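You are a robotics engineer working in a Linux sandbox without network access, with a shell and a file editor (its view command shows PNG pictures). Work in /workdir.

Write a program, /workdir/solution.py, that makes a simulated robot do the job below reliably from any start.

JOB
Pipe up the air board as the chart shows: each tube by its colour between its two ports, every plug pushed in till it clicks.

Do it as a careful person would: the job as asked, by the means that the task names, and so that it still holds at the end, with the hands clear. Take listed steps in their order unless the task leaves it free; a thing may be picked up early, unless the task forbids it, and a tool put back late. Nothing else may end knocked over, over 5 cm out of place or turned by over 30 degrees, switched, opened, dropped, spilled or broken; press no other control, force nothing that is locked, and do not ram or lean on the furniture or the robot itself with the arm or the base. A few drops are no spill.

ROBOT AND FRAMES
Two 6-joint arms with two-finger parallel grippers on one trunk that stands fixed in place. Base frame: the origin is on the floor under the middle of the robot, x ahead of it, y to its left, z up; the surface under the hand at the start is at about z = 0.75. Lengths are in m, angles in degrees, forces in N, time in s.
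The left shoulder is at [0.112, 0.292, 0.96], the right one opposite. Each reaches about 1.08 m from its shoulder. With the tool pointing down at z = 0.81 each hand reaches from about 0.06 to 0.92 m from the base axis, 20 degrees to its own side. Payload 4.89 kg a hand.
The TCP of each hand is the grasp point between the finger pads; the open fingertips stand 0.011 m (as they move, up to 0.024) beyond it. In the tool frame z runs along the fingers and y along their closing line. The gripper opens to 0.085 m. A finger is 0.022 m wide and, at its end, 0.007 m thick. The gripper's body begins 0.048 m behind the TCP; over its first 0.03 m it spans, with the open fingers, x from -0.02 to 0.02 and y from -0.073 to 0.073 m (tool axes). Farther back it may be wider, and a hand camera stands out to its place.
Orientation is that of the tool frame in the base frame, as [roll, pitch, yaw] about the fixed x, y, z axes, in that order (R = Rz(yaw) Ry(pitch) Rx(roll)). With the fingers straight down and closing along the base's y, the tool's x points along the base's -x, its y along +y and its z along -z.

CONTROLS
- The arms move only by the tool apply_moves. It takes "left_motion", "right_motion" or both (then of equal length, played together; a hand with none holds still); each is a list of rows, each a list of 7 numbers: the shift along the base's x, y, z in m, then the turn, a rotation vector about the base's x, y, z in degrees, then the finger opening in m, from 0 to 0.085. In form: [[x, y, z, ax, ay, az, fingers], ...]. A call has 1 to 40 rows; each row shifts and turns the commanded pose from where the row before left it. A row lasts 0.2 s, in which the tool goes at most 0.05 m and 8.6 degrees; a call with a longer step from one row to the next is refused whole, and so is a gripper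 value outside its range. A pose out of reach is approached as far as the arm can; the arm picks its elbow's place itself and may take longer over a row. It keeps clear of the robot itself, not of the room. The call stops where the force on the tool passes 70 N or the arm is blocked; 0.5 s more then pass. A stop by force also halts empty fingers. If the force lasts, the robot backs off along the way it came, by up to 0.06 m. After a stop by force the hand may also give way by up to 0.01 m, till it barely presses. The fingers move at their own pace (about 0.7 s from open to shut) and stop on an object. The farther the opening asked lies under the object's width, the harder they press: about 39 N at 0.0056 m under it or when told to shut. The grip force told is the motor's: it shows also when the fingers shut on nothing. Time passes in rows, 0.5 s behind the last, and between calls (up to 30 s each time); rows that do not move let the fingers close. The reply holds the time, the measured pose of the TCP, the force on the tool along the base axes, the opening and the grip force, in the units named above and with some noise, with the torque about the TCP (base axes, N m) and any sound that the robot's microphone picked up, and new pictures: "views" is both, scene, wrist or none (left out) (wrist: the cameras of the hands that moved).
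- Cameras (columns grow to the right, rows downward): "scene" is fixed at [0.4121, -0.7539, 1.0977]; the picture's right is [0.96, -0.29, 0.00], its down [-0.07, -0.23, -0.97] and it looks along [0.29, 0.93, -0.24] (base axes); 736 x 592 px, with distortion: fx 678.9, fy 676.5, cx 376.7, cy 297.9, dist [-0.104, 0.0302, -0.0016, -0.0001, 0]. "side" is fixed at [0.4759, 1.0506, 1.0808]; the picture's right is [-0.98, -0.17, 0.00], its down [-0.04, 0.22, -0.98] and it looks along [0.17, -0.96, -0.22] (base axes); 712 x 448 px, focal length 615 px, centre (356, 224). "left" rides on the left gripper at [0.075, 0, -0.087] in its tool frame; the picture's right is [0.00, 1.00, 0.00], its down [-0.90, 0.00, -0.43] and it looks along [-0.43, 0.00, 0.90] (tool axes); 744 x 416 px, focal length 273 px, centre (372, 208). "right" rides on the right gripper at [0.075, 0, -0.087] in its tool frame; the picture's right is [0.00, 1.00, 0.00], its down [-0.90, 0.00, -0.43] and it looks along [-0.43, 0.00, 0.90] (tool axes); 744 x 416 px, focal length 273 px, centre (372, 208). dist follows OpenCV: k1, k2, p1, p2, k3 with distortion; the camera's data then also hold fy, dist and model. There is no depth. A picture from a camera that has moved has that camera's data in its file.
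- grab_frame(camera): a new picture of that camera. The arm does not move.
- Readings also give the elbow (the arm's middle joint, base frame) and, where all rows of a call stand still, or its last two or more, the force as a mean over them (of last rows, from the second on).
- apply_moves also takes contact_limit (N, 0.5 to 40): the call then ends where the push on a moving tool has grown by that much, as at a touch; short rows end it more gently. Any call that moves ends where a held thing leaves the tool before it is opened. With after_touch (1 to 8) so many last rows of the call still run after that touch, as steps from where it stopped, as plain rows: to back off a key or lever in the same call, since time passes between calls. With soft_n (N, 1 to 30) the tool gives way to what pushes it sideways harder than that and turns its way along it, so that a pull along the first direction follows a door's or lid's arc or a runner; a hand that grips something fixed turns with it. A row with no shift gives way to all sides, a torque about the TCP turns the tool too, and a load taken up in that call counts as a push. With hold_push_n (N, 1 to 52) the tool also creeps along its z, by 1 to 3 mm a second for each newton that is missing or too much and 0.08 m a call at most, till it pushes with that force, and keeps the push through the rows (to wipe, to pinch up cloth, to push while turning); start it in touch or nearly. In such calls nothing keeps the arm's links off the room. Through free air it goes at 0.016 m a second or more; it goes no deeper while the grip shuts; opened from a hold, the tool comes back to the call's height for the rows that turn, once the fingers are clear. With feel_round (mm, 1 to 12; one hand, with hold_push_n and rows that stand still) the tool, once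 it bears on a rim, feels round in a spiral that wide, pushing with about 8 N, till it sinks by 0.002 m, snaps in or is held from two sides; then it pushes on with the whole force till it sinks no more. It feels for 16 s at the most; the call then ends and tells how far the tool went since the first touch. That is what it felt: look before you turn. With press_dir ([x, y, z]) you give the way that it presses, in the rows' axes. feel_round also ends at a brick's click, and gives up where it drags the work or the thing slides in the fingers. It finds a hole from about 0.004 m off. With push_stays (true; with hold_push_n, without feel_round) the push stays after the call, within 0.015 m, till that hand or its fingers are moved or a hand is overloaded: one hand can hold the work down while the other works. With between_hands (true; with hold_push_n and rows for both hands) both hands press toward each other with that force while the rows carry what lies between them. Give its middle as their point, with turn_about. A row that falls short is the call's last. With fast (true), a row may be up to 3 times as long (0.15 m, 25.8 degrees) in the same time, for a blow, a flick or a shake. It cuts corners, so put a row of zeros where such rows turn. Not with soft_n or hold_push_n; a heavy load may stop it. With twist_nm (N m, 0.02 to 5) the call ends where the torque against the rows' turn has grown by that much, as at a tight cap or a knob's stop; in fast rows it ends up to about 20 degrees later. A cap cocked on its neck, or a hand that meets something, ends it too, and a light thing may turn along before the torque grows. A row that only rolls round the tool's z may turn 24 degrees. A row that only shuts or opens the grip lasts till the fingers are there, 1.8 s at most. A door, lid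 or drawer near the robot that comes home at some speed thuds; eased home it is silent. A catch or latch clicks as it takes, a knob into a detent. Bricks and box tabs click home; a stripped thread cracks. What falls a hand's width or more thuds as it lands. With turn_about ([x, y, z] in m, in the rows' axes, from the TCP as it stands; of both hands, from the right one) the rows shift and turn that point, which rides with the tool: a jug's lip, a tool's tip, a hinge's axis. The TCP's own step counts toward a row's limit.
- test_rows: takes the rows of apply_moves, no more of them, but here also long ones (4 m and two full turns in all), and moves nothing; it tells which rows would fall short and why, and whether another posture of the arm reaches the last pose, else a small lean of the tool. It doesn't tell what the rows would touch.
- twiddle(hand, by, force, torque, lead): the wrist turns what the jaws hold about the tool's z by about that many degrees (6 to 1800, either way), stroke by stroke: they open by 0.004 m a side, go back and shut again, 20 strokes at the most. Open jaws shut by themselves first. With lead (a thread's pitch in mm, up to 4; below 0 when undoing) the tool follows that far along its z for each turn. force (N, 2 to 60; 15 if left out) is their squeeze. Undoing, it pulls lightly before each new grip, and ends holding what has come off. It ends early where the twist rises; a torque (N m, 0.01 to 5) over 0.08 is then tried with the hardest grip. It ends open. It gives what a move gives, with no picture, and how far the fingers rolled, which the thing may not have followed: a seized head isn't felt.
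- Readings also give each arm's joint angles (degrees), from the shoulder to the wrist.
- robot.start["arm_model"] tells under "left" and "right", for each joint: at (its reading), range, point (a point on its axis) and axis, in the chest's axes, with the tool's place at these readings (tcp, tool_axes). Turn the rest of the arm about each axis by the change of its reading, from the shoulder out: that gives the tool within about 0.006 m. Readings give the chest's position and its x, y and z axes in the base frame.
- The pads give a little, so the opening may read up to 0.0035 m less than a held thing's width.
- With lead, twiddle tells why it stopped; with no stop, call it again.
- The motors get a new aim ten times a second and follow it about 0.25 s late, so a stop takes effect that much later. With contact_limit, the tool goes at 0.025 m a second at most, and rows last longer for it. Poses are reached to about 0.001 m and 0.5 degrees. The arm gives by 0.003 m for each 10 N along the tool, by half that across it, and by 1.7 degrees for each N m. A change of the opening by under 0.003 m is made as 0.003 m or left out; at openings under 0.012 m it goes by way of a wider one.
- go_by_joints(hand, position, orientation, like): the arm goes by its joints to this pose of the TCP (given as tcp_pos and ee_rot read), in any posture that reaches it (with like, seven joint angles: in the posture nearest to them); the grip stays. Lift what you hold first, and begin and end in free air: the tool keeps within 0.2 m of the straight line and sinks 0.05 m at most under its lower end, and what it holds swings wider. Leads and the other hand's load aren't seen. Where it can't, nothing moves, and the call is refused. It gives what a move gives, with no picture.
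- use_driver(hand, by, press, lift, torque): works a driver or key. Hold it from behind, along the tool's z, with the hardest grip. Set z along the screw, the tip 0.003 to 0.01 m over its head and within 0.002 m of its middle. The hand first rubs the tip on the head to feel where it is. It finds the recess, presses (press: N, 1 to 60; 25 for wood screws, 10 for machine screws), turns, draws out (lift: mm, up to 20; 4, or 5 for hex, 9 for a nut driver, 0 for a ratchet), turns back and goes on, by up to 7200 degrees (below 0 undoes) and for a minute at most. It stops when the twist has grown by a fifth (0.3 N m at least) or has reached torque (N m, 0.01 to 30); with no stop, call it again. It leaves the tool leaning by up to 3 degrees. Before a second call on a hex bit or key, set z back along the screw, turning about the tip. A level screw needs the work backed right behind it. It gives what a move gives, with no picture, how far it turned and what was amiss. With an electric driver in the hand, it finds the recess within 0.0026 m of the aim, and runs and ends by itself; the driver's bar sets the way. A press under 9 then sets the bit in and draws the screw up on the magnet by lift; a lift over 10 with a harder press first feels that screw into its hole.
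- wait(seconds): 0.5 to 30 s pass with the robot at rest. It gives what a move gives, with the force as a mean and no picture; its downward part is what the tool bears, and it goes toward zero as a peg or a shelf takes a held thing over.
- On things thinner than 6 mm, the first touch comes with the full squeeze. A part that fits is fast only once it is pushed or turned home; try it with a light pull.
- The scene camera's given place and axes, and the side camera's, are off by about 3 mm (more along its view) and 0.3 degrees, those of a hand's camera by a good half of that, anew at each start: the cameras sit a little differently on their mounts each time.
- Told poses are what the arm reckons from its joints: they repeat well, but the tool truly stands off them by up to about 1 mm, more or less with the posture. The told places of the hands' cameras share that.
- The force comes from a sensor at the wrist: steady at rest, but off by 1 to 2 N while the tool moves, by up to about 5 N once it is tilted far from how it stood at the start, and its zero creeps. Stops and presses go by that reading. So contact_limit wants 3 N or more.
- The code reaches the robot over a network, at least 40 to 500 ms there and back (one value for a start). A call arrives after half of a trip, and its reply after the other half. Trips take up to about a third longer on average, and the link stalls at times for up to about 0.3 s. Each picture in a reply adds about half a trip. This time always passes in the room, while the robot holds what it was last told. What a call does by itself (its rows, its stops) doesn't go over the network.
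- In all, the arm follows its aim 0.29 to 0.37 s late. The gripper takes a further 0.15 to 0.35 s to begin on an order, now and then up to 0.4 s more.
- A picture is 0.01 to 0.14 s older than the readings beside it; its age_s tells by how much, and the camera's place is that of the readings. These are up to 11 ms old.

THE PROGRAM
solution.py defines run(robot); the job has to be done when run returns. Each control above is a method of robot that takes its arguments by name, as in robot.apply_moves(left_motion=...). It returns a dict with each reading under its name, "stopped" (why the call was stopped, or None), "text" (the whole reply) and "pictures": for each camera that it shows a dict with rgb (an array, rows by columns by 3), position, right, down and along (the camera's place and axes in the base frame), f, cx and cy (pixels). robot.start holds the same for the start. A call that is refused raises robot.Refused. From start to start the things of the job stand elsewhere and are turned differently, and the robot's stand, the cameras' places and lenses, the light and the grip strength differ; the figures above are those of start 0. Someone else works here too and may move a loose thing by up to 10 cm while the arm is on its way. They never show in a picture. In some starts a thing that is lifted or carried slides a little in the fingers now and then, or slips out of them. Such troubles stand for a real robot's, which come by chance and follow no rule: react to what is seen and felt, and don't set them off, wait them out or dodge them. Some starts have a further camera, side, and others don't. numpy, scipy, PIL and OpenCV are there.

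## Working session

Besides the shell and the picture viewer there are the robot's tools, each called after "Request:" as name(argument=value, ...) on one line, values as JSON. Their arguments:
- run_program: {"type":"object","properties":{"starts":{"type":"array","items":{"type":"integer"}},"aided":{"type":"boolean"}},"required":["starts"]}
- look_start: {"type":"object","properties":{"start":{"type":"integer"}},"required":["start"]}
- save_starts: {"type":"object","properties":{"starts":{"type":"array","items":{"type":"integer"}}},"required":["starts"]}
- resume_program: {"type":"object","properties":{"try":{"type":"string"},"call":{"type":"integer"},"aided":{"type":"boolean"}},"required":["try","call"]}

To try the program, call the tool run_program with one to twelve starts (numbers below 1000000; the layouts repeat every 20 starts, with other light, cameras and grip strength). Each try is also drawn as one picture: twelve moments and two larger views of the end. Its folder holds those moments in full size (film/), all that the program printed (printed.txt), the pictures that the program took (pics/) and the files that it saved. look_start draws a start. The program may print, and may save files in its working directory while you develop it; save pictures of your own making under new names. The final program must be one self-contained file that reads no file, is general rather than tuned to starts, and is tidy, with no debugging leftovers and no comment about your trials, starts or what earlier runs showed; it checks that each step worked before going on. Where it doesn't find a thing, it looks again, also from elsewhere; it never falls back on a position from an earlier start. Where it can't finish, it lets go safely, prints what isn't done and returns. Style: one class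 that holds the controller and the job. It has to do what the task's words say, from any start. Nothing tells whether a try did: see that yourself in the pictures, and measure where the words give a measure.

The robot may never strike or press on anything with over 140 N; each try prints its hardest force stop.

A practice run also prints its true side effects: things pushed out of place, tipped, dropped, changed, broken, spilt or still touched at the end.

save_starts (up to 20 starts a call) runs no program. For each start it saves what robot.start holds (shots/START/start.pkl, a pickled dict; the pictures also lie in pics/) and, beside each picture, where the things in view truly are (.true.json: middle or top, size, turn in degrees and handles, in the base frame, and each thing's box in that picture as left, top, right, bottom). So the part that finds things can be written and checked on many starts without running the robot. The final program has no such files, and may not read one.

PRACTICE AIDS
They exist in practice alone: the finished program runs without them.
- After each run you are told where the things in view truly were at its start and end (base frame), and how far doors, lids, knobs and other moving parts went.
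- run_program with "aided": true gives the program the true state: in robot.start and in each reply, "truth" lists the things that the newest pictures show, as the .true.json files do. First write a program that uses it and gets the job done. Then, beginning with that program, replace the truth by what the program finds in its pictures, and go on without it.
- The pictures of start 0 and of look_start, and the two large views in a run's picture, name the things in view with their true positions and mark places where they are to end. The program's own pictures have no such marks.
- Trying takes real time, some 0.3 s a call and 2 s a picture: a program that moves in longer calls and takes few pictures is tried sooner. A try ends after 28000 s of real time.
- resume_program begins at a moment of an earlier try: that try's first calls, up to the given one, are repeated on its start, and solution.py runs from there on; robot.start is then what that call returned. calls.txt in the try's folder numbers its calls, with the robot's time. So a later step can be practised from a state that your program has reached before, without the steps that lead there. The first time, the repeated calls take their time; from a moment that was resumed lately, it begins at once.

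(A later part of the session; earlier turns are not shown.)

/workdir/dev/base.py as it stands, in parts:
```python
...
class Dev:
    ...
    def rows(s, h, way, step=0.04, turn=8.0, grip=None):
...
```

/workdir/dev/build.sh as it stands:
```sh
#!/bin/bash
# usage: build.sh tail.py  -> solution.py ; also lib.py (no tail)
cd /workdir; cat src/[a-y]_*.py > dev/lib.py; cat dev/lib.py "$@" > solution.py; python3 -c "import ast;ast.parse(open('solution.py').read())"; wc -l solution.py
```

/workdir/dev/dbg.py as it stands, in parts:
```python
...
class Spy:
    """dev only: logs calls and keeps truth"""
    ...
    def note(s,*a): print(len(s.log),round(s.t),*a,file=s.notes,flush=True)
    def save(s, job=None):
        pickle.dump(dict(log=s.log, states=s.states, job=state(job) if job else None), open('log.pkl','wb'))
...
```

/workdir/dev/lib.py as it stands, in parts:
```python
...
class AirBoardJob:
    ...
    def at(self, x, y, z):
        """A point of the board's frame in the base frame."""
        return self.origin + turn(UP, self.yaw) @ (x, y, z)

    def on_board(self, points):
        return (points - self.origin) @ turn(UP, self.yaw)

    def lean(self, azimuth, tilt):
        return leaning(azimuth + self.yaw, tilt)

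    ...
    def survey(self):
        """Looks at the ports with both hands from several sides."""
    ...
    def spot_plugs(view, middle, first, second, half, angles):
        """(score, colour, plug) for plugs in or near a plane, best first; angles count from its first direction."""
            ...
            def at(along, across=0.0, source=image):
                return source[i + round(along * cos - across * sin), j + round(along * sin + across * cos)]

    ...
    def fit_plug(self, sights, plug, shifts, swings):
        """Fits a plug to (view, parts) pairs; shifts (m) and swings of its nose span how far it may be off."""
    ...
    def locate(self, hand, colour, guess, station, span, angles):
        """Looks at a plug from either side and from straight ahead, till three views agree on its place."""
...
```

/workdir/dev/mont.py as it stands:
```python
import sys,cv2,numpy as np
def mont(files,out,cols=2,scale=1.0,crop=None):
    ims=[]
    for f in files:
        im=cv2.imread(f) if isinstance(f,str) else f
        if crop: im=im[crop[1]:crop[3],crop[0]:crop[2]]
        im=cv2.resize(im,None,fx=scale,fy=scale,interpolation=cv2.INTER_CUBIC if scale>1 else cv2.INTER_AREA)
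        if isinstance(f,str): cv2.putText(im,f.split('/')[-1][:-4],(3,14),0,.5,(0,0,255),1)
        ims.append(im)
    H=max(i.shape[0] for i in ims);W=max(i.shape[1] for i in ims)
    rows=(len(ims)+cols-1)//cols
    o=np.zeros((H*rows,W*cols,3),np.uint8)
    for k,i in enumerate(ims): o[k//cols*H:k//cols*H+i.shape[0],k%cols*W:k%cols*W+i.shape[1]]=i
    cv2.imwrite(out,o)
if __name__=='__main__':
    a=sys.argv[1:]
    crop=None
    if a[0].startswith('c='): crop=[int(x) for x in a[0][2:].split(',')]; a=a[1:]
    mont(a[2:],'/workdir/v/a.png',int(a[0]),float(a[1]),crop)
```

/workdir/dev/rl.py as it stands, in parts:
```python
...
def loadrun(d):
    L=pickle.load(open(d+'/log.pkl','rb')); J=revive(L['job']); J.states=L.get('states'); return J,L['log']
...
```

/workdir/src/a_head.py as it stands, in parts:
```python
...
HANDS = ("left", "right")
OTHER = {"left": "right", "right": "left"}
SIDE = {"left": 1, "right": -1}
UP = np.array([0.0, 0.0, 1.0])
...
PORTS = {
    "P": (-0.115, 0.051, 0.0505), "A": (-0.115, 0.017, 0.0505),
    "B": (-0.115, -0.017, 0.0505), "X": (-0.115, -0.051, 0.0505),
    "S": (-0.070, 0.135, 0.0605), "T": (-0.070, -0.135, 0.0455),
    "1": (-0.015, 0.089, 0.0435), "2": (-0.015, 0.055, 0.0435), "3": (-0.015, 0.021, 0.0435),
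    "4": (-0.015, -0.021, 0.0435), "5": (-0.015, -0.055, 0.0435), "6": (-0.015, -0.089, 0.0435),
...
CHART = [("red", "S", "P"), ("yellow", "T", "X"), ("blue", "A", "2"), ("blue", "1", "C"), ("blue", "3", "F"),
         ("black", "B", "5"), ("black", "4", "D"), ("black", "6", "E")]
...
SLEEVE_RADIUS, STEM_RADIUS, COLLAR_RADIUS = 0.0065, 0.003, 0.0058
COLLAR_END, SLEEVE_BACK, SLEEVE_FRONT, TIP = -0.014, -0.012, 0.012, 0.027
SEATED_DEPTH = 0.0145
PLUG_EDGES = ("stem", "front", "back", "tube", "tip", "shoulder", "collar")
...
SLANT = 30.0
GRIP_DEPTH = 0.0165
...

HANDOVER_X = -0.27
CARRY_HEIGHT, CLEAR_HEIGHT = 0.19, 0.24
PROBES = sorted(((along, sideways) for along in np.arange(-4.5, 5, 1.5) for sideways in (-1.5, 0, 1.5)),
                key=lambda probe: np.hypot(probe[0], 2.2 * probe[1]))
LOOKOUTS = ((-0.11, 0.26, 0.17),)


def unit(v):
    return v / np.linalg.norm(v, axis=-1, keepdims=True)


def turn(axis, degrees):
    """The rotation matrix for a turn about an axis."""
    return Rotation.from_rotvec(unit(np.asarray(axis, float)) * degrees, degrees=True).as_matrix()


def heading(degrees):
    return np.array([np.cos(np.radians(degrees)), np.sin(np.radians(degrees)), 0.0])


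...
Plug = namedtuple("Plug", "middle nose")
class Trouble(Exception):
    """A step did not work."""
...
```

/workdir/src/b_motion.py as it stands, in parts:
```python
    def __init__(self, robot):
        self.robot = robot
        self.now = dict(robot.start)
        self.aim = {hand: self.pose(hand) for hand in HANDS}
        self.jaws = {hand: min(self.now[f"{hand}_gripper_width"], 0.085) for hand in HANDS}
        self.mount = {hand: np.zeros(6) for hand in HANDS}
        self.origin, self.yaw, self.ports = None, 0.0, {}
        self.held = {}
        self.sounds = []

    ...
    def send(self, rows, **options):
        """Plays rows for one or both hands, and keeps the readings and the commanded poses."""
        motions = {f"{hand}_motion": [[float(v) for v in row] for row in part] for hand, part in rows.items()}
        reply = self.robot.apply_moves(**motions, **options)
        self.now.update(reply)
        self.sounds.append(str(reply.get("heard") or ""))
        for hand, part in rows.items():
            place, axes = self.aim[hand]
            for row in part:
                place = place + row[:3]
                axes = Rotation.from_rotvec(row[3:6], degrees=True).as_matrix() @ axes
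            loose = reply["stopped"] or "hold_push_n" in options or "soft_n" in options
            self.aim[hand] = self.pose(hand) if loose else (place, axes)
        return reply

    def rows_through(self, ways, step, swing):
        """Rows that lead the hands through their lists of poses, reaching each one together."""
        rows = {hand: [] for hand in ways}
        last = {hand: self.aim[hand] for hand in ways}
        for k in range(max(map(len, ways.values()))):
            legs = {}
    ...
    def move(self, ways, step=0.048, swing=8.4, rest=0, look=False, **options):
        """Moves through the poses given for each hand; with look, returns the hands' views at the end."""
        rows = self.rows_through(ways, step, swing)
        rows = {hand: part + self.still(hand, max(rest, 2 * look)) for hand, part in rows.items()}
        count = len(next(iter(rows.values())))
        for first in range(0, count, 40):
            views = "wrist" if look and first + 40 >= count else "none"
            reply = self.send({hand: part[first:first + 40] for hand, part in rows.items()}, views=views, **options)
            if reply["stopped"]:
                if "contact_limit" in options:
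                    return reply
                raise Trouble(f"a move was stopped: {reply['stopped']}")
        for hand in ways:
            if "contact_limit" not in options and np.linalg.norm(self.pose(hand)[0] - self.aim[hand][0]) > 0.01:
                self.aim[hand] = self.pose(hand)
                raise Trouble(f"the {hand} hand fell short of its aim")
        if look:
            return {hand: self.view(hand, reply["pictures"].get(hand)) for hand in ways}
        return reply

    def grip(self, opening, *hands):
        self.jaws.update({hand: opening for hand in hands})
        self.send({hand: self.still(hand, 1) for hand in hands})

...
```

```bash
cd /workdir
cat > src/e_take.py <<'EOF'

    # -------------------------------------------------------- getting a tube

    def held_plug(self, hand):
        place, axes = self.pose(hand)
        return Plug(place + axes @ self.held[hand].middle, axes @ self.held[hand].nose)

    def holding(self, hand, point, azimuth, tilt=0.0, along=TIP):
        """The pose that has a spot along the held plug at a point, its nose tilted from down toward an azimuth."""
        middle, nose = self.held[hand]
        slant = np.degrees(np.arctan2(nose[0], nose[2]))
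        axes = self.lean(azimuth, slant - tilt) if slant > 0 else self.lean(azimuth + 180, slant + tilt)
        return point - axes @ (middle + along * nose), axes

    @staticmethod
    def grasp_pose(plug, closing, slant, depth):
        """The pose that has a plug this far beyond the TCP, at a slant to the fingers."""
        y = unit(closing - (closing @ plug.nose) * plug.nose)
        z = turn(y, -slant) @ plug.nose
        return plug.middle - depth * z, np.stack([np.cross(y, z), y, z], 1)

    def close_on(self, hand, plug):
        """Shuts the fingers on a plug and notes where it sits between them."""
        self.grip(0.0, hand)
        if not 0.0095 < self.now[f"{hand}_gripper_width"] < 0.0145:
            raise Trouble(f"the {hand} hand did not get the plug's sleeve")
        place, axes = self.pose(hand)
        self.held[hand] = Plug((plug.middle - place) @ axes * (1, 0, 1), unit(plug.nose @ axes * (1, 0, 1)))

    def let_go(self, hand, opening):
        self.held.pop(hand, None)
        self.ready.discard(hand)
        self.grip(opening, hand)

    def lookout(self, hand, x, y, z):
        return self.at(x, SIDE[hand] * y, z), self.lean(180, 0)

    def find_tube(self, colour):
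        """A loose plug of this colour, and the hand that is to pick it up."""
        self.jaws.update({hand: 0.023 for hand in HANDS})
        for place in LOOKOUTS:
            views = self.move({hand: [self.lookout(hand, *place)] for hand in HANDS}, look=True)
            found = []
            for hand, view in views.items():
                middle = self.at(place[0] - 0.03, SIDE[hand] * place[1], SLEEVE_RADIUS)
                spots = self.spot_plugs(view, middle, heading(0), heading(90), (0.13, 0.2), range(0, 360, 10))
                for score, _, plug in [spot for spot in spots if spot[1] == colour][:4]:
                    across = np.cross(plug.nose, UP)
                    plug, match = self.fit_plug([(view, PLUG_EDGES)], plug, [0.001 * across, 0.001 * plug.nose], 0.06 * across)
                    found.append((score * match, hand, plug))
            best = max(found, key=lambda spot: spot[0], default=(0,))
            if best[0] > 0.7:
                return best[1:]
        raise Trouble(f"no loose {colour} tube was found")

    def pick(self, hand, colour, plug):
        """Picks a lying plug up from above."""
        slant = 90 if plug.nose @ heading(self.yaw) < 0.3 else -90

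        def closing(plug):
            return np.sign(slant) * unit(np.cross(plug.nose, UP))

        def station(plug, side):
            level = Plug(plug.middle, unit(plug.nose * (1, 1, 0)))
            place, axes = self.grasp_pose(level, closing(level), slant, 0.11 if side else 0.07)
            return place + 0.05 * side * SIDE[hand] * axes[:, 1], axes

        plug = self.locate(hand, colour, plug, station, 0.02, range(-12, 13, 6))
        line = closing(plug)
        x, y, _ = self.on_board(plug.middle)
        if abs(y) < 0.225 and -0.2 < x < 0.16:
            line = line - 0.11 * UP * (line @ heading(self.yaw + 90 * np.sign(y)))
        reply = self.move({hand: [self.grasp_pose(plug, line, slant, 0.033)]}, step=0.005, contact_limit=5)
        if not reply["stopped"]:
            reply = self.move({hand: [self.grasp_pose(plug, line, slant, 0.014)]}, step=0.003, contact_limit=4)
        place, axes = self.pose(hand)
        self.note("pick", hand, self.on_board(plug.middle) * 1000, round((plug.middle - place) @ axes[:, 2] * 1000, 1), bool(reply["stopped"]))  # dev
        if (plug.middle - place) @ axes[:, 2] > 0.025:
            raise Trouble(f"something is in the way of the {colour} plug")
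        if reply["stopped"]:
            self.move({hand: [(place + 0.001 * UP, axes)]})
        self.close_on(hand, plug)

    def withdraw(self):
        """Brings the tube that one hand holds to the free strip in front of the board."""
        (hand,) = self.held
        side = SIDE[hand]
        place, axes = self.pose(hand)
        x, y, z = self.on_board(place)
        in_lane = abs(y) > 0.19 and x < -0.1 and z < 0.05 and self.held_plug(hand).nose @ heading(self.yaw) < -0.95
        if in_lane:
            way = [(self.at(-0.2, y, 0.22), axes), (self.at(-0.3, y, 0.29), axes)]
        else:
            way = [(self.at(x, y, 0.42), axes), (self.at(-0.3, side * 0.2, 0.42), self.lean(180, 0))]
        aside = self.at(HANDOVER_X, -side * 0.24, 0.22), self.lean(180 + side * 55, 20)
        self.move({hand: [(place + 0.04 * UP, axes)] + way, OTHER[hand]: [self.aim[OTHER[hand]], aside]})

    def hang(self, taker):
        """Lets a plug hang free in front of the taker, which lets go of it if it has it; returns where it hangs."""
        holder = OTHER[taker]
        side = SIDE[holder]
        steep = abs(self.held[holder].nose[2]) > 0.5
        (y, z, tilt), (free_y, free_z, free_tilt) = HANGING[bool(steep)]
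        free = Plug(self.at(HANDOVER_X, -side * free_y, free_z), turn(heading(self.yaw), -side * free_tilt) @ -UP)
        ways = {holder: [self.holding(holder, self.at(HANDOVER_X, side * y, z), 180 - side * 90, tilt, 0)]}
        if taker not in self.held:
            self.move(ways)
            return free
        tilt = free_tilt if abs(self.held[taker].nose[2]) > 0.5 else 45
        place, axes = self.holding(taker, free.middle + 0.015 * UP, 180 + side * 90, tilt, 0)
        self.move({**ways, taker: [(place, axes)]}, step=0.03)
        self.let_go(taker, 0.04)
        self.move({taker: [(place - 0.07 * axes[:, 2], axes)]})
        return free

    def take(self, hand, colour, plug):
        """Takes the plug that hangs from the other hand, in the grip for pushing."""
        azimuth = 180 - SIDE[hand] * 90

        def station(plug, side):
            axes = self.lean(azimuth - SIDE[hand] * side * 35, 20)
            return plug.middle - 0.09 * axes[:, 2], axes

        self.jaws[hand] = 0.04
        plug = self.locate(hand, colour, plug, station, 0.05, range(-24, 25, 6))
        closing = self.lean(azimuth, 0)[:, 1]
        self.move({hand: [self.grasp_pose(plug, closing, SLANT, depth) for depth in (0.06, GRIP_DEPTH)]}, step=0.025)
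        self.close_on(hand, plug)
        self.ready.add(hand)
        self.check_grip(hand, self.view(hand))

    def check_grip(self, hand, view):
        """Checks in the hand's own view that the plug still sits in the fingers as it was taken."""
        plug, across = self.held_plug(hand), self.pose(hand)[1][:, 1]
        kept = self.fit_plug([(view, PLUG_EDGES)], plug, [0.0007 * across, 0.0007 * plug.nose], [])[1]
        moved, match = self.fit_plug([(view, PLUG_EDGES)], plug, [0.0007 * across, 0.004 * plug.nose], 0.1 * np.cross(across, plug.nose))
        self.note("grip", hand, round(kept, 2), round(match, 2), round((moved.middle - plug.middle) @ plug.nose * 1000, 1), round(np.degrees(moved.nose @ np.cross(across, plug.nose))))  # dev

    def gather(self, colour):
        """Goes on from whatever the hands hold, till each has a plug of one tube in the grip for pushing."""
        if not self.held:
            hand, plug = self.find_tube(colour)
            self.pick(hand, colour, plug)
            self.withdraw()
        while len(self.ready) < 2:
            taker = min(HANDS, key=lambda hand: (hand in self.held, hand in self.ready))
            self.take(taker, colour, self.hang(taker))
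EOF
cat > src/f_connect.py <<'EOF'

    # ----------------------------------------------------- plugging a tube in

    @staticmethod
    def azimuth(name):
        """Where the wrist leans at a port: outward at the board's back and sides, else toward the robot."""
        x, y, _ = PORTS[name]
        return 180 - 90 * np.sign(y) if x > 0 or abs(y) > 0.1 else 180

    def plan(self, ends):
        """For each end, the farther first: its hand, its port, and where that hand waits with which azimuth."""
        first, second = sorted(ends, key=lambda name: -PORTS[name][0])
        (x, y, z), (x2, y2, z2) = PORTS[first], PORTS[second]
        beside = "left" if y > 0 else "right"
        if self.azimuth(first) == 180:
            hand, wait = OTHER[beside], ((x - 0.05, y + SIDE[beside] * 0.16, z + 0.05), 180 - SIDE[beside] * 80)
        else:
            hand, wait = beside, ((min(x2, x - 0.1), y2, z2 + 0.035), self.azimuth(second))
        return (hand, first, (x, y, z + 0.035), self.azimuth(first)), (OTHER[hand], second, *wait)

    def before_board(self, hand):
        return self.holding(hand, self.at(HANDOVER_X + 0.02, SIDE[hand] * 0.075, CARRY_HEIGHT), 180 - SIDE[hand] * 80)

    def tip(self, hand):
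        plug = self.held_plug(hand)
        return plug.middle + TIP * plug.nose

    def find_hole(self, hand, name):
        """Tries the held plug on a port and round it, till its tip sinks into the hole."""
        port, azimuth = self.ports[name], self.azimuth(name)
        hole = port + np.median(self.offsets[hand], 0)
        view = self.move({hand: [self.holding(hand, hole + 0.012 * UP, azimuth)]}, step=0.02, look=True)[hand]
        self.check_grip(hand, view)
        hole = hole - (self.tip(hand) - hole) * (1, 1, 0)
        for ahead, across in PROBES:
            aim = hole + turn(UP, azimuth + self.yaw) @ (ahead, across, 0)
            self.move({hand: [self.holding(hand, aim + 0.005 * UP, azimuth)]}, step=0.01)
            self.move({hand: [self.holding(hand, aim - 0.009 * UP, azimuth)]}, step=0.0015, contact_limit=8)
            self.note("probe", name, hand, (self.tip(hand) - port) * 1000)  # dev
            if self.tip(hand)[2] < port[2] - 0.003:
                return
            self.move({hand: [self.holding(hand, aim + 0.005 * UP, azimuth)]}, step=0.01)
        self.ready.discard(hand)
        raise Trouble(f"the hole of port {name} was not found")

    def seat(self, hand, name):
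        """Pushes the held plug straight into a port till it clicks."""
        self.find_hole(hand, name)
        port = self.ports[name]
        offset = (self.tip(hand) - port) * (1, 1, 0)
        for force in (24, 32, 40):
            aim = port + offset - (SEATED_DEPTH + 0.0004 * force) * UP
            reply = self.move({hand: [self.holding(hand, aim, self.azimuth(name))]}, step=0.0015, contact_limit=force)
            self.note("push", force, (self.tip(hand) - port) * 1000, np.round(reply[f"{hand}_wrist_force"]), reply.get("heard"))  # dev
            if "snap" in str(reply.get("heard")):
                break
        else:
            self.ready.discard(hand)
            raise Trouble(f"the plug did not click into port {name}")
        self.offsets[hand].append(offset)
        if not reply["stopped"]:
            place, axes = self.pose(hand)
            self.move({hand: [(place - 0.0015 * UP, axes)]}, step=0.003)

    def way_off(self, hand, pose):
        """The way from a seated plug, along the fingers and then up between the tubes, to the hand's own side."""
        place, axes = pose
        back = place - 0.075 * axes[:, 2]
        x, y, _ = self.on_board(back - 0.02 * axes[:, 2])
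        return [(back, axes), (self.at(x, y, CLEAR_HEIGHT), axes), self.lookout(hand, *LOOKOUTS[0][:2], CLEAR_HEIGHT)]

    def leave(self, hand):
        """Lets go of a seated plug and draws the fingers off its tube."""
        self.let_go(hand, 0.021)
        back, *rest = self.way_off(hand, self.aim[hand])
        self.move({hand: [back]}, step=0.02)
        self.move({hand: rest})

    def connect(self, ends):
        """Carries the tube over those that are in, and plugs in one end after the other."""
        plan = self.plan(ends)
        self.move({hand: [self.before_board(hand), self.holding(hand, self.at(x, y, CARRY_HEIGHT), azimuth),
                          self.holding(hand, self.at(x, y, z), azimuth)] for hand, _, (x, y, z), azimuth in plan}, step=0.035)
        (hand, first, _, _), (other, second, waiting, facing) = plan
        self.seat(hand, first)
        self.anchor = (hand, self.aim[hand], self.held[hand], self.aim[other])
        self.leave(hand)
        over = self.ports[second] + 0.045 * UP
        way = [self.holding(other, over, self.azimuth(second))]
        if facing != self.azimuth(second):
            way.insert(0, self.holding(other, self.at(PORTS[second][0] - 0.01, waiting[1] * 0.65, waiting[2]), (facing + 180) / 2))
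        self.move({other: way}, step=0.03)
        self.seat(other, second)
        self.anchor = None
        self.leave(other)
EOF
cat > src/g_job.py <<'EOF'

    # ---------------------------------------------------------------- the job

    def rise(self, hands, height):
        """Lifts hands straight up, all by as much, till the lowest is at a height."""
        lift = max(height - min(self.on_board(self.pose(hand)[0])[2] for hand in hands), 0.001)
        self.move({hand: [(self.pose(hand)[0] + lift * UP, self.pose(hand)[1])] for hand in hands}, step=0.025)

    def recover(self):
        """After a trouble: takes a half-fitted tube out again and brings what is held back in front of the board."""
        self.now.update(self.robot.wait(seconds=1.5))
        for hand in HANDS:
            if self.jaws[hand] == 0 and (hand not in self.held or self.now[f"{hand}_gripper_width"] < 0.003):
                self.let_go(hand, 0.021)
        anchored = self.anchor and self.anchor[0]
        for hand in HANDS:
            if hand not in self.held:
                place, axes = self.pose(hand)
                if self.on_board(place)[2] < CLEAR_HEIGHT - 0.01:
                    self.move({hand: self.way_off(hand, (place, axes))[:2]}, step=0.03)
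                self.move({hand: [self.lookout(hand, *LOOKOUTS[0][:2], CLEAR_HEIGHT)]})
        if anchored:
            hand, pose, plug, waiting = self.anchor
            if self.held:
                self.rise([OTHER[hand]], self.on_board(waiting[0])[2])
                self.move({OTHER[hand]: [waiting]}, step=0.03)
            self.move({hand: self.way_off(hand, pose)[1::-1]}, step=0.03)
            self.move({hand: [pose]}, step=0.005, contact_limit=10)
            self.anchor = None
            self.close_on(hand, Plug(pose[0] + pose[1] @ plug.middle, pose[1] @ plug.nose))
        if len(self.held) == 2:
            if any(self.on_board(self.pose(hand)[0])[0] > -0.22 for hand in HANDS):
                self.rise(HANDS, CARRY_HEIGHT + 0.04)
                self.move({hand: [self.before_board(hand)] for hand in HANDS}, step=0.035)
        elif self.held:
            self.withdraw()

    def pipe(self, colour, ends):
        """Fits one tube; returns whether it is in."""
        for attempt in range(TRIES):
            try:
                if attempt:
                    self.recover()
                self.gather(colour)
                self.connect(ends)
                return True
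            except Trouble as trouble:
                print(f"{colour} tube {'-'.join(ends)}: {trouble}")
                self.note("TROUBLE", trouble)  # dev
        return False

    def work(self):
        self.survey()
        for colour, *ends in sorted(CHART, key=lambda link: min((-PORTS[name][0], abs(PORTS[name][1])) for name in link[1:])):
            self.note("==", colour, ends)  # dev
            if not self.pipe(colour, ends):
                break
EOF
python3 - <<'EOF'
h=open('/workdir/src/a_head.py').read()
a=h.index("HANDOVER_X"); b=h.index("def unit")
h=h[:a]+'''HANDOVER_X = -0.27
# Held plug (y, z, tilt) and free plug (y on the other side, z, tilt), for a steep grip and for a level one.
HANGING = {True: ((0.089, 0.204, 25), (0.072, 0.079, 14)), False: ((0.053, 0.272, 70), (0.088, 0.076, 8))}
CARRY_HEIGHT, CLEAR_HEIGHT = 0.19, 0.24
LOOKOUTS = ((-0.11, 0.26, 0.17),)
PROBES = 0.001 * np.array([(0, 0), (2, 0), (-2, 0), (1, 1.8), (-1, -1.8), (1, -1.8), (-1, 1.8),
                           (4, 0), (-4, 0), (6, 0), (-6, 0)])
TRIES = 6


'''+h[b:]
open('/workdir/src/a_head.py','w').write(h)
m=open('/workdir/src/b_motion.py').read()
m=m.replace('''        self.held = {}
''','''        self.held, self.ready, self.anchor = {}, set(), None
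        self.offsets = {hand: [np.zeros(3)] for hand in HANDS}
''')
m=m.replace('''        reply = self.robot.apply_moves(**motions, **options)
''','''        try:
            reply = self.robot.apply_moves(**motions, **options)
        except self.robot.Refused as refusal:
            raise Trouble(f"a move was refused: {refusal}") from None
''')
m=m.replace('''            loose = reply["stopped"] or "hold_push_n" in options or "soft_n" in options
            self.aim[hand] = self.pose(hand) if loose else (place, axes)
''','''            self.aim[hand] = self.pose(hand) if reply["stopped"] else (place, axes)
        for hand in self.held:
            if self.now[f"{hand}_gripper_width"] < 0.003:
                raise Trouble(f"the plug slipped out of the {hand} hand")
''')
m=m.replace('''                self.aim[hand] = self.pose(hand)
                raise Trouble(f"the {hand} hand fell short''','''                raise Trouble(f"the {hand} hand fell short''')
open('/workdir/src/b_motion.py','w').write(m)
EOF
python3 - <<'EOF'
import sys; sys.path.insert(0,'/workdir/dev')
from rl import *
# what does the commanded pose do after a contact stop?
J,log=loadrun('/workdir/runs/009_start1')
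print([r['stopped'] for n,kw,r in log if r.get('stopped')][0])
EOF
```

```text
stopped in row 7 (right hand): the force on the tool changed by as much as was asked; the commanded pose now lies on the row's line, as far along as the tool got
```

```bash
cd /workdir && python3 - <<'EOF'
m=open('/workdir/src/b_motion.py').read()
a=m.index("        for hand, part in rows.items():\n            place, axes = self.aim[hand]"); b=m.index("        for hand in self.held:")
m=m[:a]+'''        for hand, part in rows.items():
            place, axes = self.aim[hand]
            if not reply["stopped"]:
                share = 1.0
            elif "row's line" in reply["stopped"]:
                way = np.sum(part, 0)[:3]
                share = (self.pose(hand)[0] - place) @ way / max(way @ way, 1e-9)
            else:
                (place, axes), share = self.pose(hand), 0.0
            for row in part:
                place = place + share * row[:3]
                axes = Rotation.from_rotvec(share * row[3:6], degrees=True).as_matrix() @ axes
            self.aim[hand] = (place, axes)
'''+m[b:]
a=m.index("        for hand in ways:\n            if \"contact_limit\" not in options"); b=m.index("        if look:")
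m=m[:a]+'''        for hand in ways if "contact_limit" not in options else ():
            short = np.linalg.norm(self.pose(hand)[0] - self.aim[hand][0])
            if short > 0.004:
                self.aim[hand] = self.pose(hand)
            if short > 0.01:
                raise Trouble(f"the {hand} hand fell short of its aim")
'''+m[b:]
open('/workdir/src/b_motion.py','w').write(m)
EOF
cat > dev/e7.py <<'EOF'
def run(robot):
    spy=Spy(robot); J=AirBoardJob(spy); spy.job=J; J.note=spy.note
    try: J.work()
    except Trouble as e: print(e); spy.note('END',e)
    finally:
        J.view('scene'); spy.save(J)
EOF
cat > dev/sn.py <<'EOF'
"""short summary of notes.txt"""
import sys,re,numpy as np
for d in sys.argv[1:]:
    L=[l.split() for l in open(d+'/notes.txt')]; T=open(d+'/notes.txt').read().split('\n')
    pr=sum(w[2]=='probe' for w in L); pu=sum(w[2]=='push' for w in L); sn=sum(w[-1]=='snap' for w in L)
    g=np.array([[float(x) for x in w[4:8]] for w in L if w[2]=='grip'])
    print(d.split('/')[-1],'t',L[-1][1],'tubes',sum(w[2]=='==' for w in L),'probes',pr,'pushes',pu,'snaps',sn,'grip kept min',g[:,0].min() if len(g) else None)
    run=0
    for w,t in zip(L,T):
        if w[2]=='probe': run+=1
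        elif w[2]=='push':
            if run>2: print('    ',w[0],w[1],'probes',run)
            run=0
        if w[2] in('TROUBLE','HEARD','STOPPED','END','NOTE'): print('    ',t[:150])
EOF
dev/build.sh dev/dbg.py dev/e7.py
```

```text
849 solution.py
```

Request:
run_program(starts=[2,3,4,6,7,8,10,11], aided=true)

```text
start 2: the program ran to its end; ended at 863 s after 374 calls; force stops 0; side effects: none; picture: runs/010_start2/film.png
truly, at the start (base frame, m): red air tube middle [0.625, 0.163, 0.763]; red tube plug middle [0.479, 0.163, 0.765], turned -90.0 degrees; red tube plug middle [0.771, 0.163, 0.765], turned -90.0 degrees; yellow air tube middle [0.625, -0.323, 0.763]; yellow tube plug middle [0.479, -0.323, 0.765], turned -90.0 degrees; yellow tube plug middle [0.771, -0.323, 0.765], turned -90.0 degrees; blue air tube middle [0.625, -0.243, 0.763]; blue tube plug middle [0.479, -0.243, 0.765], turned -90.0 degrees; blue tube plug middle [0.771, -0.243, 0.765], turned -90.0 degrees; blue air tube middle [0.625, 0.243, 0.763]; blue tube plug middle [0.479, 0.243, 0.765], turned -90.0 degrees; blue tube plug middle [0.771, 0.243, 0.765], turned -90.0 degrees; blue air tube middle [0.625, 0.283, 0.763]; blue tube plug middle [0.479, 0.283, 0.765], turned -90.0 degrees; blue tube plug middle [0.771, 0.283, 0.765], turned -90.0 degrees; black air tube middle [0.625, -0.283, 0.763]
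truly, at the end (base frame, m): red air tube middle [0.532, 0.049, 0.897]; red tube plug middle [0.555, 0.095, 0.825], turned -157.0 degrees; red tube plug middle [0.51, 0.011, 0.816], turned 112.0 degrees; yellow air tube middle [0.535, -0.133, 0.889]; yellow tube plug middle [0.555, -0.175, 0.811], turned 24.0 degrees; yellow tube plug middle [0.51, -0.091, 0.816], turned 112.0 degrees; blue air tube middle [0.658, 0.062, 0.892]; blue tube plug middle [0.61, 0.049, 0.809], turned -69.0 degrees; blue tube plug middle [0.71, 0.08, 0.825], turned 22.0 degrees; blue air tube middle [0.655, -0.089, 0.882]; blue tube plug middle [0.61, -0.019, 0.809], turned -68.0 degrees; blue tube plug middle [0.71, -0.16, 0.825], turned -158.0 degrees; blue air tube middle [0.563, -0.004, 0.888]; blue tube plug middle [0.51, -0.023, 0.816], turned -66.0 degrees; blue tube plug middle [0.61, 0.015, 0.808], turned 114.0 degrees; black air tube middle [0.644, -0.117, 0.878]

start 3: the program ran to its end; ended at 753 s after 380 calls; force stops 0; side effects: none; picture: runs/010_start3/film.png
truly, at the start (base frame, m): red air tube middle [0.675, 0.263, 0.763]; red tube plug middle [0.529, 0.263, 0.765], turned -90.0 degrees; red tube plug middle [0.821, 0.263, 0.765], turned -90.0 degrees; yellow air tube middle [0.675, -0.223, 0.763]; yellow tube plug middle [0.529, -0.223, 0.765], turned -90.0 degrees; yellow tube plug middle [0.821, -0.223, 0.765], turned -90.0 degrees; blue air tube middle [0.675, -0.143, 0.763]; blue tube plug middle [0.529, -0.143, 0.765], turned -90.0 degrees; blue tube plug middle [0.821, -0.143, 0.765], turned -90.0 degrees; blue air tube middle [0.675, 0.343, 0.763]; blue tube plug middle [0.529, 0.343, 0.765], turned -90.0 degrees;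 blue tube plug middle [0.821, 0.343, 0.765], turned -90.0 degrees; blue air tube middle [0.675, 0.383, 0.763]; blue tube plug middle [0.529, 0.383, 0.765], turned -90.0 degrees; blue tube plug middle [0.821, 0.383, 0.765], turned -90.0 degrees; black air tube middle [0.675, -0.183, 0.763]
truly, at the end (base frame, m): red air tube middle [0.583, 0.15, 0.897]; red tube plug middle [0.606, 0.195, 0.826], turned -153.0 degrees; red tube plug middle [0.56, 0.111, 0.816], turned 109.0 degrees; yellow air tube middle [0.585, -0.033, 0.889]; yellow tube plug middle [0.606, -0.075, 0.81], turned 21.0 degrees; yellow tube plug middle [0.561, 0.009, 0.816], turned 112.0 degrees; blue air tube middle [0.708, 0.161, 0.892]; blue tube plug middle [0.66, 0.149, 0.809], turned -71.0 degrees; blue tube plug middle [0.761, 0.18, 0.825], turned 25.0 degrees; blue air tube middle [0.71, 0.011, 0.883]; blue tube plug middle [0.661, 0.08, 0.809], turned -69.0 degrees; blue tube plug middle [0.76, -0.06, 0.825], turned -156.0 degrees; blue air tube middle [0.614, 0.096, 0.887]; blue tube plug middle [0.56, 0.077, 0.815], turned -67.0 degrees; blue tube plug middle [0.661, 0.115, 0.809], turned 115.0 degrees; black air tube middle [0.696, -0.019, 0.89]

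start 4: the program ran to its end; ended at 848 s after 413 calls; force stops 0; side effects: none; picture: runs/010_start4/film.png
truly, at the start (base frame, m): red air tube middle [0.625, 0.213, 0.763]; red tube plug middle [0.479, 0.213, 0.765], turned -90.0 degrees; red tube plug middle [0.771, 0.213, 0.765], turned -90.0 degrees; yellow air tube middle [0.625, -0.273, 0.763]; yellow tube plug middle [0.479, -0.273, 0.765], turned -90.0 degrees; yellow tube plug middle [0.771, -0.273, 0.765], turned -90.0 degrees; blue air tube middle [0.625, -0.193, 0.763]; blue tube plug middle [0.479, -0.193, 0.765], turned -90.0 degrees; blue tube plug middle [0.771, -0.193, 0.765], turned -90.0 degrees; blue air tube middle [0.625, 0.293, 0.763]; blue tube plug middle [0.479, 0.293, 0.765], turned -90.0 degrees; blue tube plug middle [0.771, 0.293, 0.765], turned -90.0 degrees; blue air tube middle [0.625, 0.333, 0.763]; blue tube plug middle [0.479, 0.333, 0.765], turned -90.0 degrees; blue tube plug middle [0.771, 0.333, 0.765], turned -90.0 degrees; black air tube middle [0.625, -0.233, 0.763]
truly, at the end (base frame, m): red air tube middle [0.533, 0.1, 0.897]; red tube plug middle [0.555, 0.145, 0.826], turned -157.0 degrees; red tube plug middle [0.51, 0.061, 0.815], turned 111.0 degrees; yellow air tube middle [0.535, -0.083, 0.889]; yellow tube plug middle [0.555, -0.125, 0.811], turned 22.0 degrees; yellow tube plug middle [0.51, -0.041, 0.816], turned 112.0 degrees; blue air tube middle [0.658, 0.112, 0.892]; blue tube plug middle [0.61, 0.099, 0.809], turned -71.0 degrees; blue tube plug middle [0.71, 0.13, 0.825], turned 26.0 degrees; blue air tube middle [0.564, 0.046, 0.888]; blue tube plug middle [0.51, 0.027, 0.815], turned -69.0 degrees; blue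 tube plug middle [0.61, 0.065, 0.809], turned 115.0 degrees; blue air tube middle [0.659, -0.039, 0.883]; blue tube plug middle [0.61, 0.031, 0.809], turned -70.0 degrees; blue tube plug middle [0.71, -0.109, 0.825], turned -157.0 degrees; black air tube middle [0.667, 0.035, 0.887]

start 6: the program ran to its end; ended at 764 s after 390 calls; force stops 0; side effects: none; picture: runs/010_start6/film.png
truly, at the start (base frame, m): red air tube middle [0.625, 0.163, 0.763]; red tube plug middle [0.479, 0.163, 0.765], turned -90.0 degrees; red tube plug middle [0.771, 0.163, 0.765], turned -90.0 degrees; yellow air tube middle [0.625, -0.323, 0.763]; yellow tube plug middle [0.479, -0.323, 0.765], turned -90.0 degrees; yellow tube plug middle [0.771, -0.323, 0.765], turned -90.0 degrees; blue air tube middle [0.625, -0.243, 0.763]; blue tube plug middle [0.479, -0.243, 0.765], turned -90.0 degrees; blue tube plug middle [0.771, -0.243, 0.765], turned -90.0 degrees; blue air tube middle [0.625, 0.243, 0.763]; blue tube plug middle [0.479, 0.243, 0.765], turned -90.0 degrees; blue tube plug middle [0.771, 0.243, 0.765], turned -90.0 degrees; blue air tube middle [0.625, 0.283, 0.763]; blue tube plug middle [0.479, 0.283, 0.765], turned -90.0 degrees; blue tube plug middle [0.771, 0.283, 0.765], turned -90.0 degrees; black air tube middle [0.625, -0.283, 0.763]
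truly, at the end (base frame, m): red air tube middle [0.533, 0.05, 0.897]; red tube plug middle [0.555, 0.095, 0.825], turned -154.0 degrees; red tube plug middle [0.51, 0.011, 0.815], turned 112.0 degrees; yellow air tube middle [0.535, -0.133, 0.889]; yellow tube plug middle [0.555, -0.175, 0.81], turned 21.0 degrees; yellow tube plug middle [0.51, -0.091, 0.815], turned 112.0 degrees; blue air tube middle [0.563, -0.004, 0.887]; blue tube plug middle [0.61, 0.015, 0.809], turned -69.0 degrees; blue tube plug middle [0.51, -0.023, 0.816], turned 116.0 degrees; blue air tube middle [0.657, 0.061, 0.892]; blue tube plug middle [0.71, 0.08, 0.824], turned -161.0 degrees; blue tube plug middle [0.61, 0.049, 0.809], turned 113.0 degrees; blue air tube middle [0.66, -0.089, 0.883]; blue tube plug middle [0.61, -0.02, 0.809], turned -69.0 degrees; blue tube plug middle [0.71, -0.16, 0.825], turned -158.0 degrees; black air tube middle [0.667, -0.016, 0.887]

start 7: the program ran to its end; ended at 1036 s after 467 calls; force stops 0; side effects: none; picture: runs/010_start7/film.png
truly, at the start (base frame, m): red air tube middle [0.725, 0.263, 0.763]; red tube plug middle [0.579, 0.263, 0.765], turned -90.0 degrees; red tube plug middle [0.871, 0.263, 0.765], turned -90.0 degrees; yellow air tube middle [0.725, -0.223, 0.763]; yellow tube plug middle [0.579, -0.223, 0.765], turned -90.0 degrees; yellow tube plug middle [0.871, -0.223, 0.765], turned -90.0 degrees; blue air tube middle [0.725, -0.143, 0.763]; blue tube plug middle [0.579, -0.143, 0.765], turned -90.0 degrees; blue tube plug middle [0.871, -0.143, 0.765], turned -90.0 degrees; blue air tube middle [0.725, 0.343, 0.763]; blue tube plug middle [0.579, 0.343, 0.765], turned -90.0 degrees; blue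 tube plug middle [0.871, 0.343, 0.765], turned -90.0 degrees; blue air tube middle [0.725, 0.383, 0.763]; blue tube plug middle [0.579, 0.383, 0.765], turned -90.0 degrees; blue tube plug middle [0.871, 0.383, 0.765], turned -90.0 degrees; black air tube middle [0.725, -0.183, 0.763]
truly, at the end (base frame, m): red air tube middle [0.633, 0.15, 0.897]; red tube plug middle [0.655, 0.195, 0.825], turned -150.0 degrees; red tube plug middle [0.61, 0.111, 0.816], turned 110.0 degrees; yellow air tube middle [0.635, -0.033, 0.889]; yellow tube plug middle [0.655, -0.075, 0.811], turned 23.0 degrees; yellow tube plug middle [0.61, 0.009, 0.816], turned 112.0 degrees; blue air tube middle [0.663, 0.096, 0.887]; blue tube plug middle [0.71, 0.115, 0.809], turned -75.0 degrees; blue tube plug middle [0.61, 0.077, 0.816], turned 116.0 degrees; blue air tube middle [0.758, 0.161, 0.892]; blue tube plug middle [0.81, 0.18, 0.825], turned -162.0 degrees; blue tube plug middle [0.71, 0.149, 0.809], turned 113.0 degrees; blue air tube middle [0.759, 0.01, 0.883]; blue tube plug middle [0.711, 0.08, 0.809], turned -69.0 degrees; blue tube plug middle [0.81, -0.059, 0.825], turned -158.0 degrees; black air tube middle [0.745, -0.018, 0.889]
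blue tube A-2: the hole of port 2 was not found

start 8: the program ran to its end; ended at 787 s after 373 calls; force stops 0; side effects: none; picture: runs/010_start8/film.png
truly, at the start (base frame, m): red air tube middle [0.625, 0.213, 0.763]; red tube plug middle [0.479, 0.213, 0.765], turned -90.0 degrees; red tube plug middle [0.77, 0.213, 0.765], turned -90.0 degrees; yellow air tube middle [0.625, -0.273, 0.763]; yellow tube plug middle [0.48, -0.273, 0.765], turned -90.0 degrees; yellow tube plug middle [0.771, -0.273, 0.765], turned -90.0 degrees; blue air tube middle [0.625, -0.193, 0.763]; blue tube plug middle [0.48, -0.193, 0.765], turned -90.0 degrees; blue tube plug middle [0.771, -0.193, 0.765], turned -90.0 degrees; blue air tube middle [0.625, 0.293, 0.763]; blue tube plug middle [0.479, 0.293, 0.765], turned -90.0 degrees; blue tube plug middle [0.77, 0.293, 0.765], turned -90.0 degrees; blue air tube middle [0.625, 0.333, 0.763]; blue tube plug middle [0.479, 0.333, 0.765], turned -90.0 degrees; blue tube plug middle [0.77, 0.333, 0.765], turned -90.0 degrees; black air tube middle [0.625, -0.233, 0.763]
truly, at the end (base frame, m): red air tube middle [0.532, 0.101, 0.897]; red tube plug middle [0.555, 0.146, 0.826], turned -154.0 degrees; red tube plug middle [0.51, 0.061, 0.816], turned 111.0 degrees; yellow air tube middle [0.535, -0.082, 0.889]; yellow tube plug middle [0.555, -0.125, 0.81], turned 24.0 degrees; yellow tube plug middle [0.51, -0.04, 0.816], turned 111.0 degrees; blue air tube middle [0.563, 0.046, 0.887]; blue tube plug middle [0.61, 0.065, 0.809], turned -69.0 degrees; blue tube plug middle [0.51, 0.028, 0.816], turned 115.0 degrees; blue air tube middle [0.658, 0.112, 0.892]; blue tube plug middle [0.71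, 0.131, 0.825], turned -158.0 degrees; blue tube plug middle [0.61, 0.099, 0.809], turned 113.0 degrees; blue air tube middle [0.66, -0.039, 0.883]; blue tube plug middle [0.611, 0.031, 0.809], turned -68.0 degrees; blue tube plug middle [0.71, -0.109, 0.825], turned -156.0 degrees; black air tube middle [0.667, 0.035, 0.887]

start 10: the program ran to its end; ended at 827 s after 365 calls; force stops 0; side effects: none; picture: runs/010_start10/film.png
truly, at the start (base frame, m): red air tube middle [0.675, 0.163, 0.763]; red tube plug middle [0.529, 0.163, 0.765], turned -90.0 degrees; red tube plug middle [0.821, 0.163, 0.765], turned -90.0 degrees; yellow air tube middle [0.675, -0.323, 0.763]; yellow tube plug middle [0.529, -0.323, 0.765], turned -90.0 degrees; yellow tube plug middle [0.821, -0.323, 0.765], turned -90.0 degrees; blue air tube middle [0.675, -0.243, 0.763]; blue tube plug middle [0.529, -0.243, 0.765], turned -90.0 degrees; blue tube plug middle [0.821, -0.243, 0.765], turned -90.0 degrees; blue air tube middle [0.675, 0.243, 0.763]; blue tube plug middle [0.529, 0.243, 0.765], turned -90.0 degrees; blue tube plug middle [0.821, 0.243, 0.765], turned -90.0 degrees; blue air tube middle [0.675, 0.283, 0.763]; blue tube plug middle [0.529, 0.283, 0.765], turned -90.0 degrees; blue tube plug middle [0.821, 0.283, 0.765], turned -90.0 degrees; black air tube middle [0.675, -0.283, 0.763]
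truly, at the end (base frame, m): red air tube middle [0.583, 0.049, 0.897]; red tube plug middle [0.606, 0.095, 0.825], turned -151.0 degrees; red tube plug middle [0.56, 0.011, 0.816], turned 111.0 degrees; yellow air tube middle [0.585, -0.133, 0.889]; yellow tube plug middle [0.606, -0.175, 0.811], turned 25.0 degrees; yellow tube plug middle [0.561, -0.091, 0.815], turned 112.0 degrees; blue air tube middle [0.613, -0.004, 0.887]; blue tube plug middle [0.661, 0.015, 0.809], turned -68.0 degrees; blue tube plug middle [0.56, -0.023, 0.816], turned 116.0 degrees; blue air tube middle [0.708, 0.061, 0.892]; blue tube plug middle [0.761, 0.08, 0.824], turned -159.0 degrees; blue tube plug middle [0.66, 0.049, 0.809], turned 113.0 degrees; blue air tube middle [0.706, -0.089, 0.882]; blue tube plug middle [0.661, -0.02, 0.809], turned -69.0 degrees; blue tube plug middle [0.76, -0.16, 0.825], turned -157.0 degrees; black air tube middle [0.613, -0.076, 0.887]

start 11: the program ran to its end; ended at 945 s after 408 calls; force stops 0; side effects: none; picture: runs/010_start11/film.png
truly, at the start (base frame, m): red air tube middle [0.675, 0.213, 0.763]; red tube plug middle [0.529, 0.213, 0.765], turned -90.0 degrees; red tube plug middle [0.821, 0.213, 0.765], turned -90.0 degrees; yellow air tube middle [0.675, -0.273, 0.763]; yellow tube plug middle [0.529, -0.273, 0.765], turned -90.0 degrees; yellow tube plug middle [0.821, -0.273, 0.765], turned -90.0 degrees; blue air tube middle [0.675, -0.193, 0.763]; blue tube plug middle [0.529, -0.193, 0.765], turned -90.0 degrees; blue tube plug middle [0.821, -0.193, 0.765], turned -90.0 degrees; blue air tube middle [0.675, 0.293, 0.763]; blue tube plug middle [0.529, 0.293, 0.765], turned -90.0 degrees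; blue tube plug middle [0.821, 0.293, 0.765], turned -90.0 degrees; blue air tube middle [0.675, 0.333, 0.763]; blue tube plug middle [0.529, 0.333, 0.765], turned -90.0 degrees; blue tube plug middle [0.821, 0.333, 0.765], turned -90.0 degrees; black air tube middle [0.675, -0.233, 0.763]
truly, at the end (base frame, m): red air tube middle [0.583, 0.1, 0.897]; red tube plug middle [0.605, 0.145, 0.826], turned -155.0 degrees; red tube plug middle [0.56, 0.061, 0.815], turned 111.0 degrees; yellow air tube middle [0.585, -0.083, 0.889]; yellow tube plug middle [0.605, -0.125, 0.81], turned 23.0 degrees; yellow tube plug middle [0.56, -0.041, 0.816], turned 111.0 degrees; blue air tube middle [0.613, 0.046, 0.887]; blue tube plug middle [0.66, 0.065, 0.809], turned -67.0 degrees; blue tube plug middle [0.56, 0.027, 0.816], turned 116.0 degrees; blue air tube middle [0.708, 0.112, 0.892]; blue tube plug middle [0.76, 0.13, 0.825], turned -159.0 degrees; blue tube plug middle [0.66, 0.099, 0.809], turned 113.0 degrees; blue air tube middle [0.711, -0.039, 0.883]; blue tube plug middle [0.661, 0.031, 0.809], turned -68.0 degrees; blue tube plug middle [0.76, -0.109, 0.825], turned -158.0 degrees; black air tube middle [0.613, -0.025, 0.887]
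```

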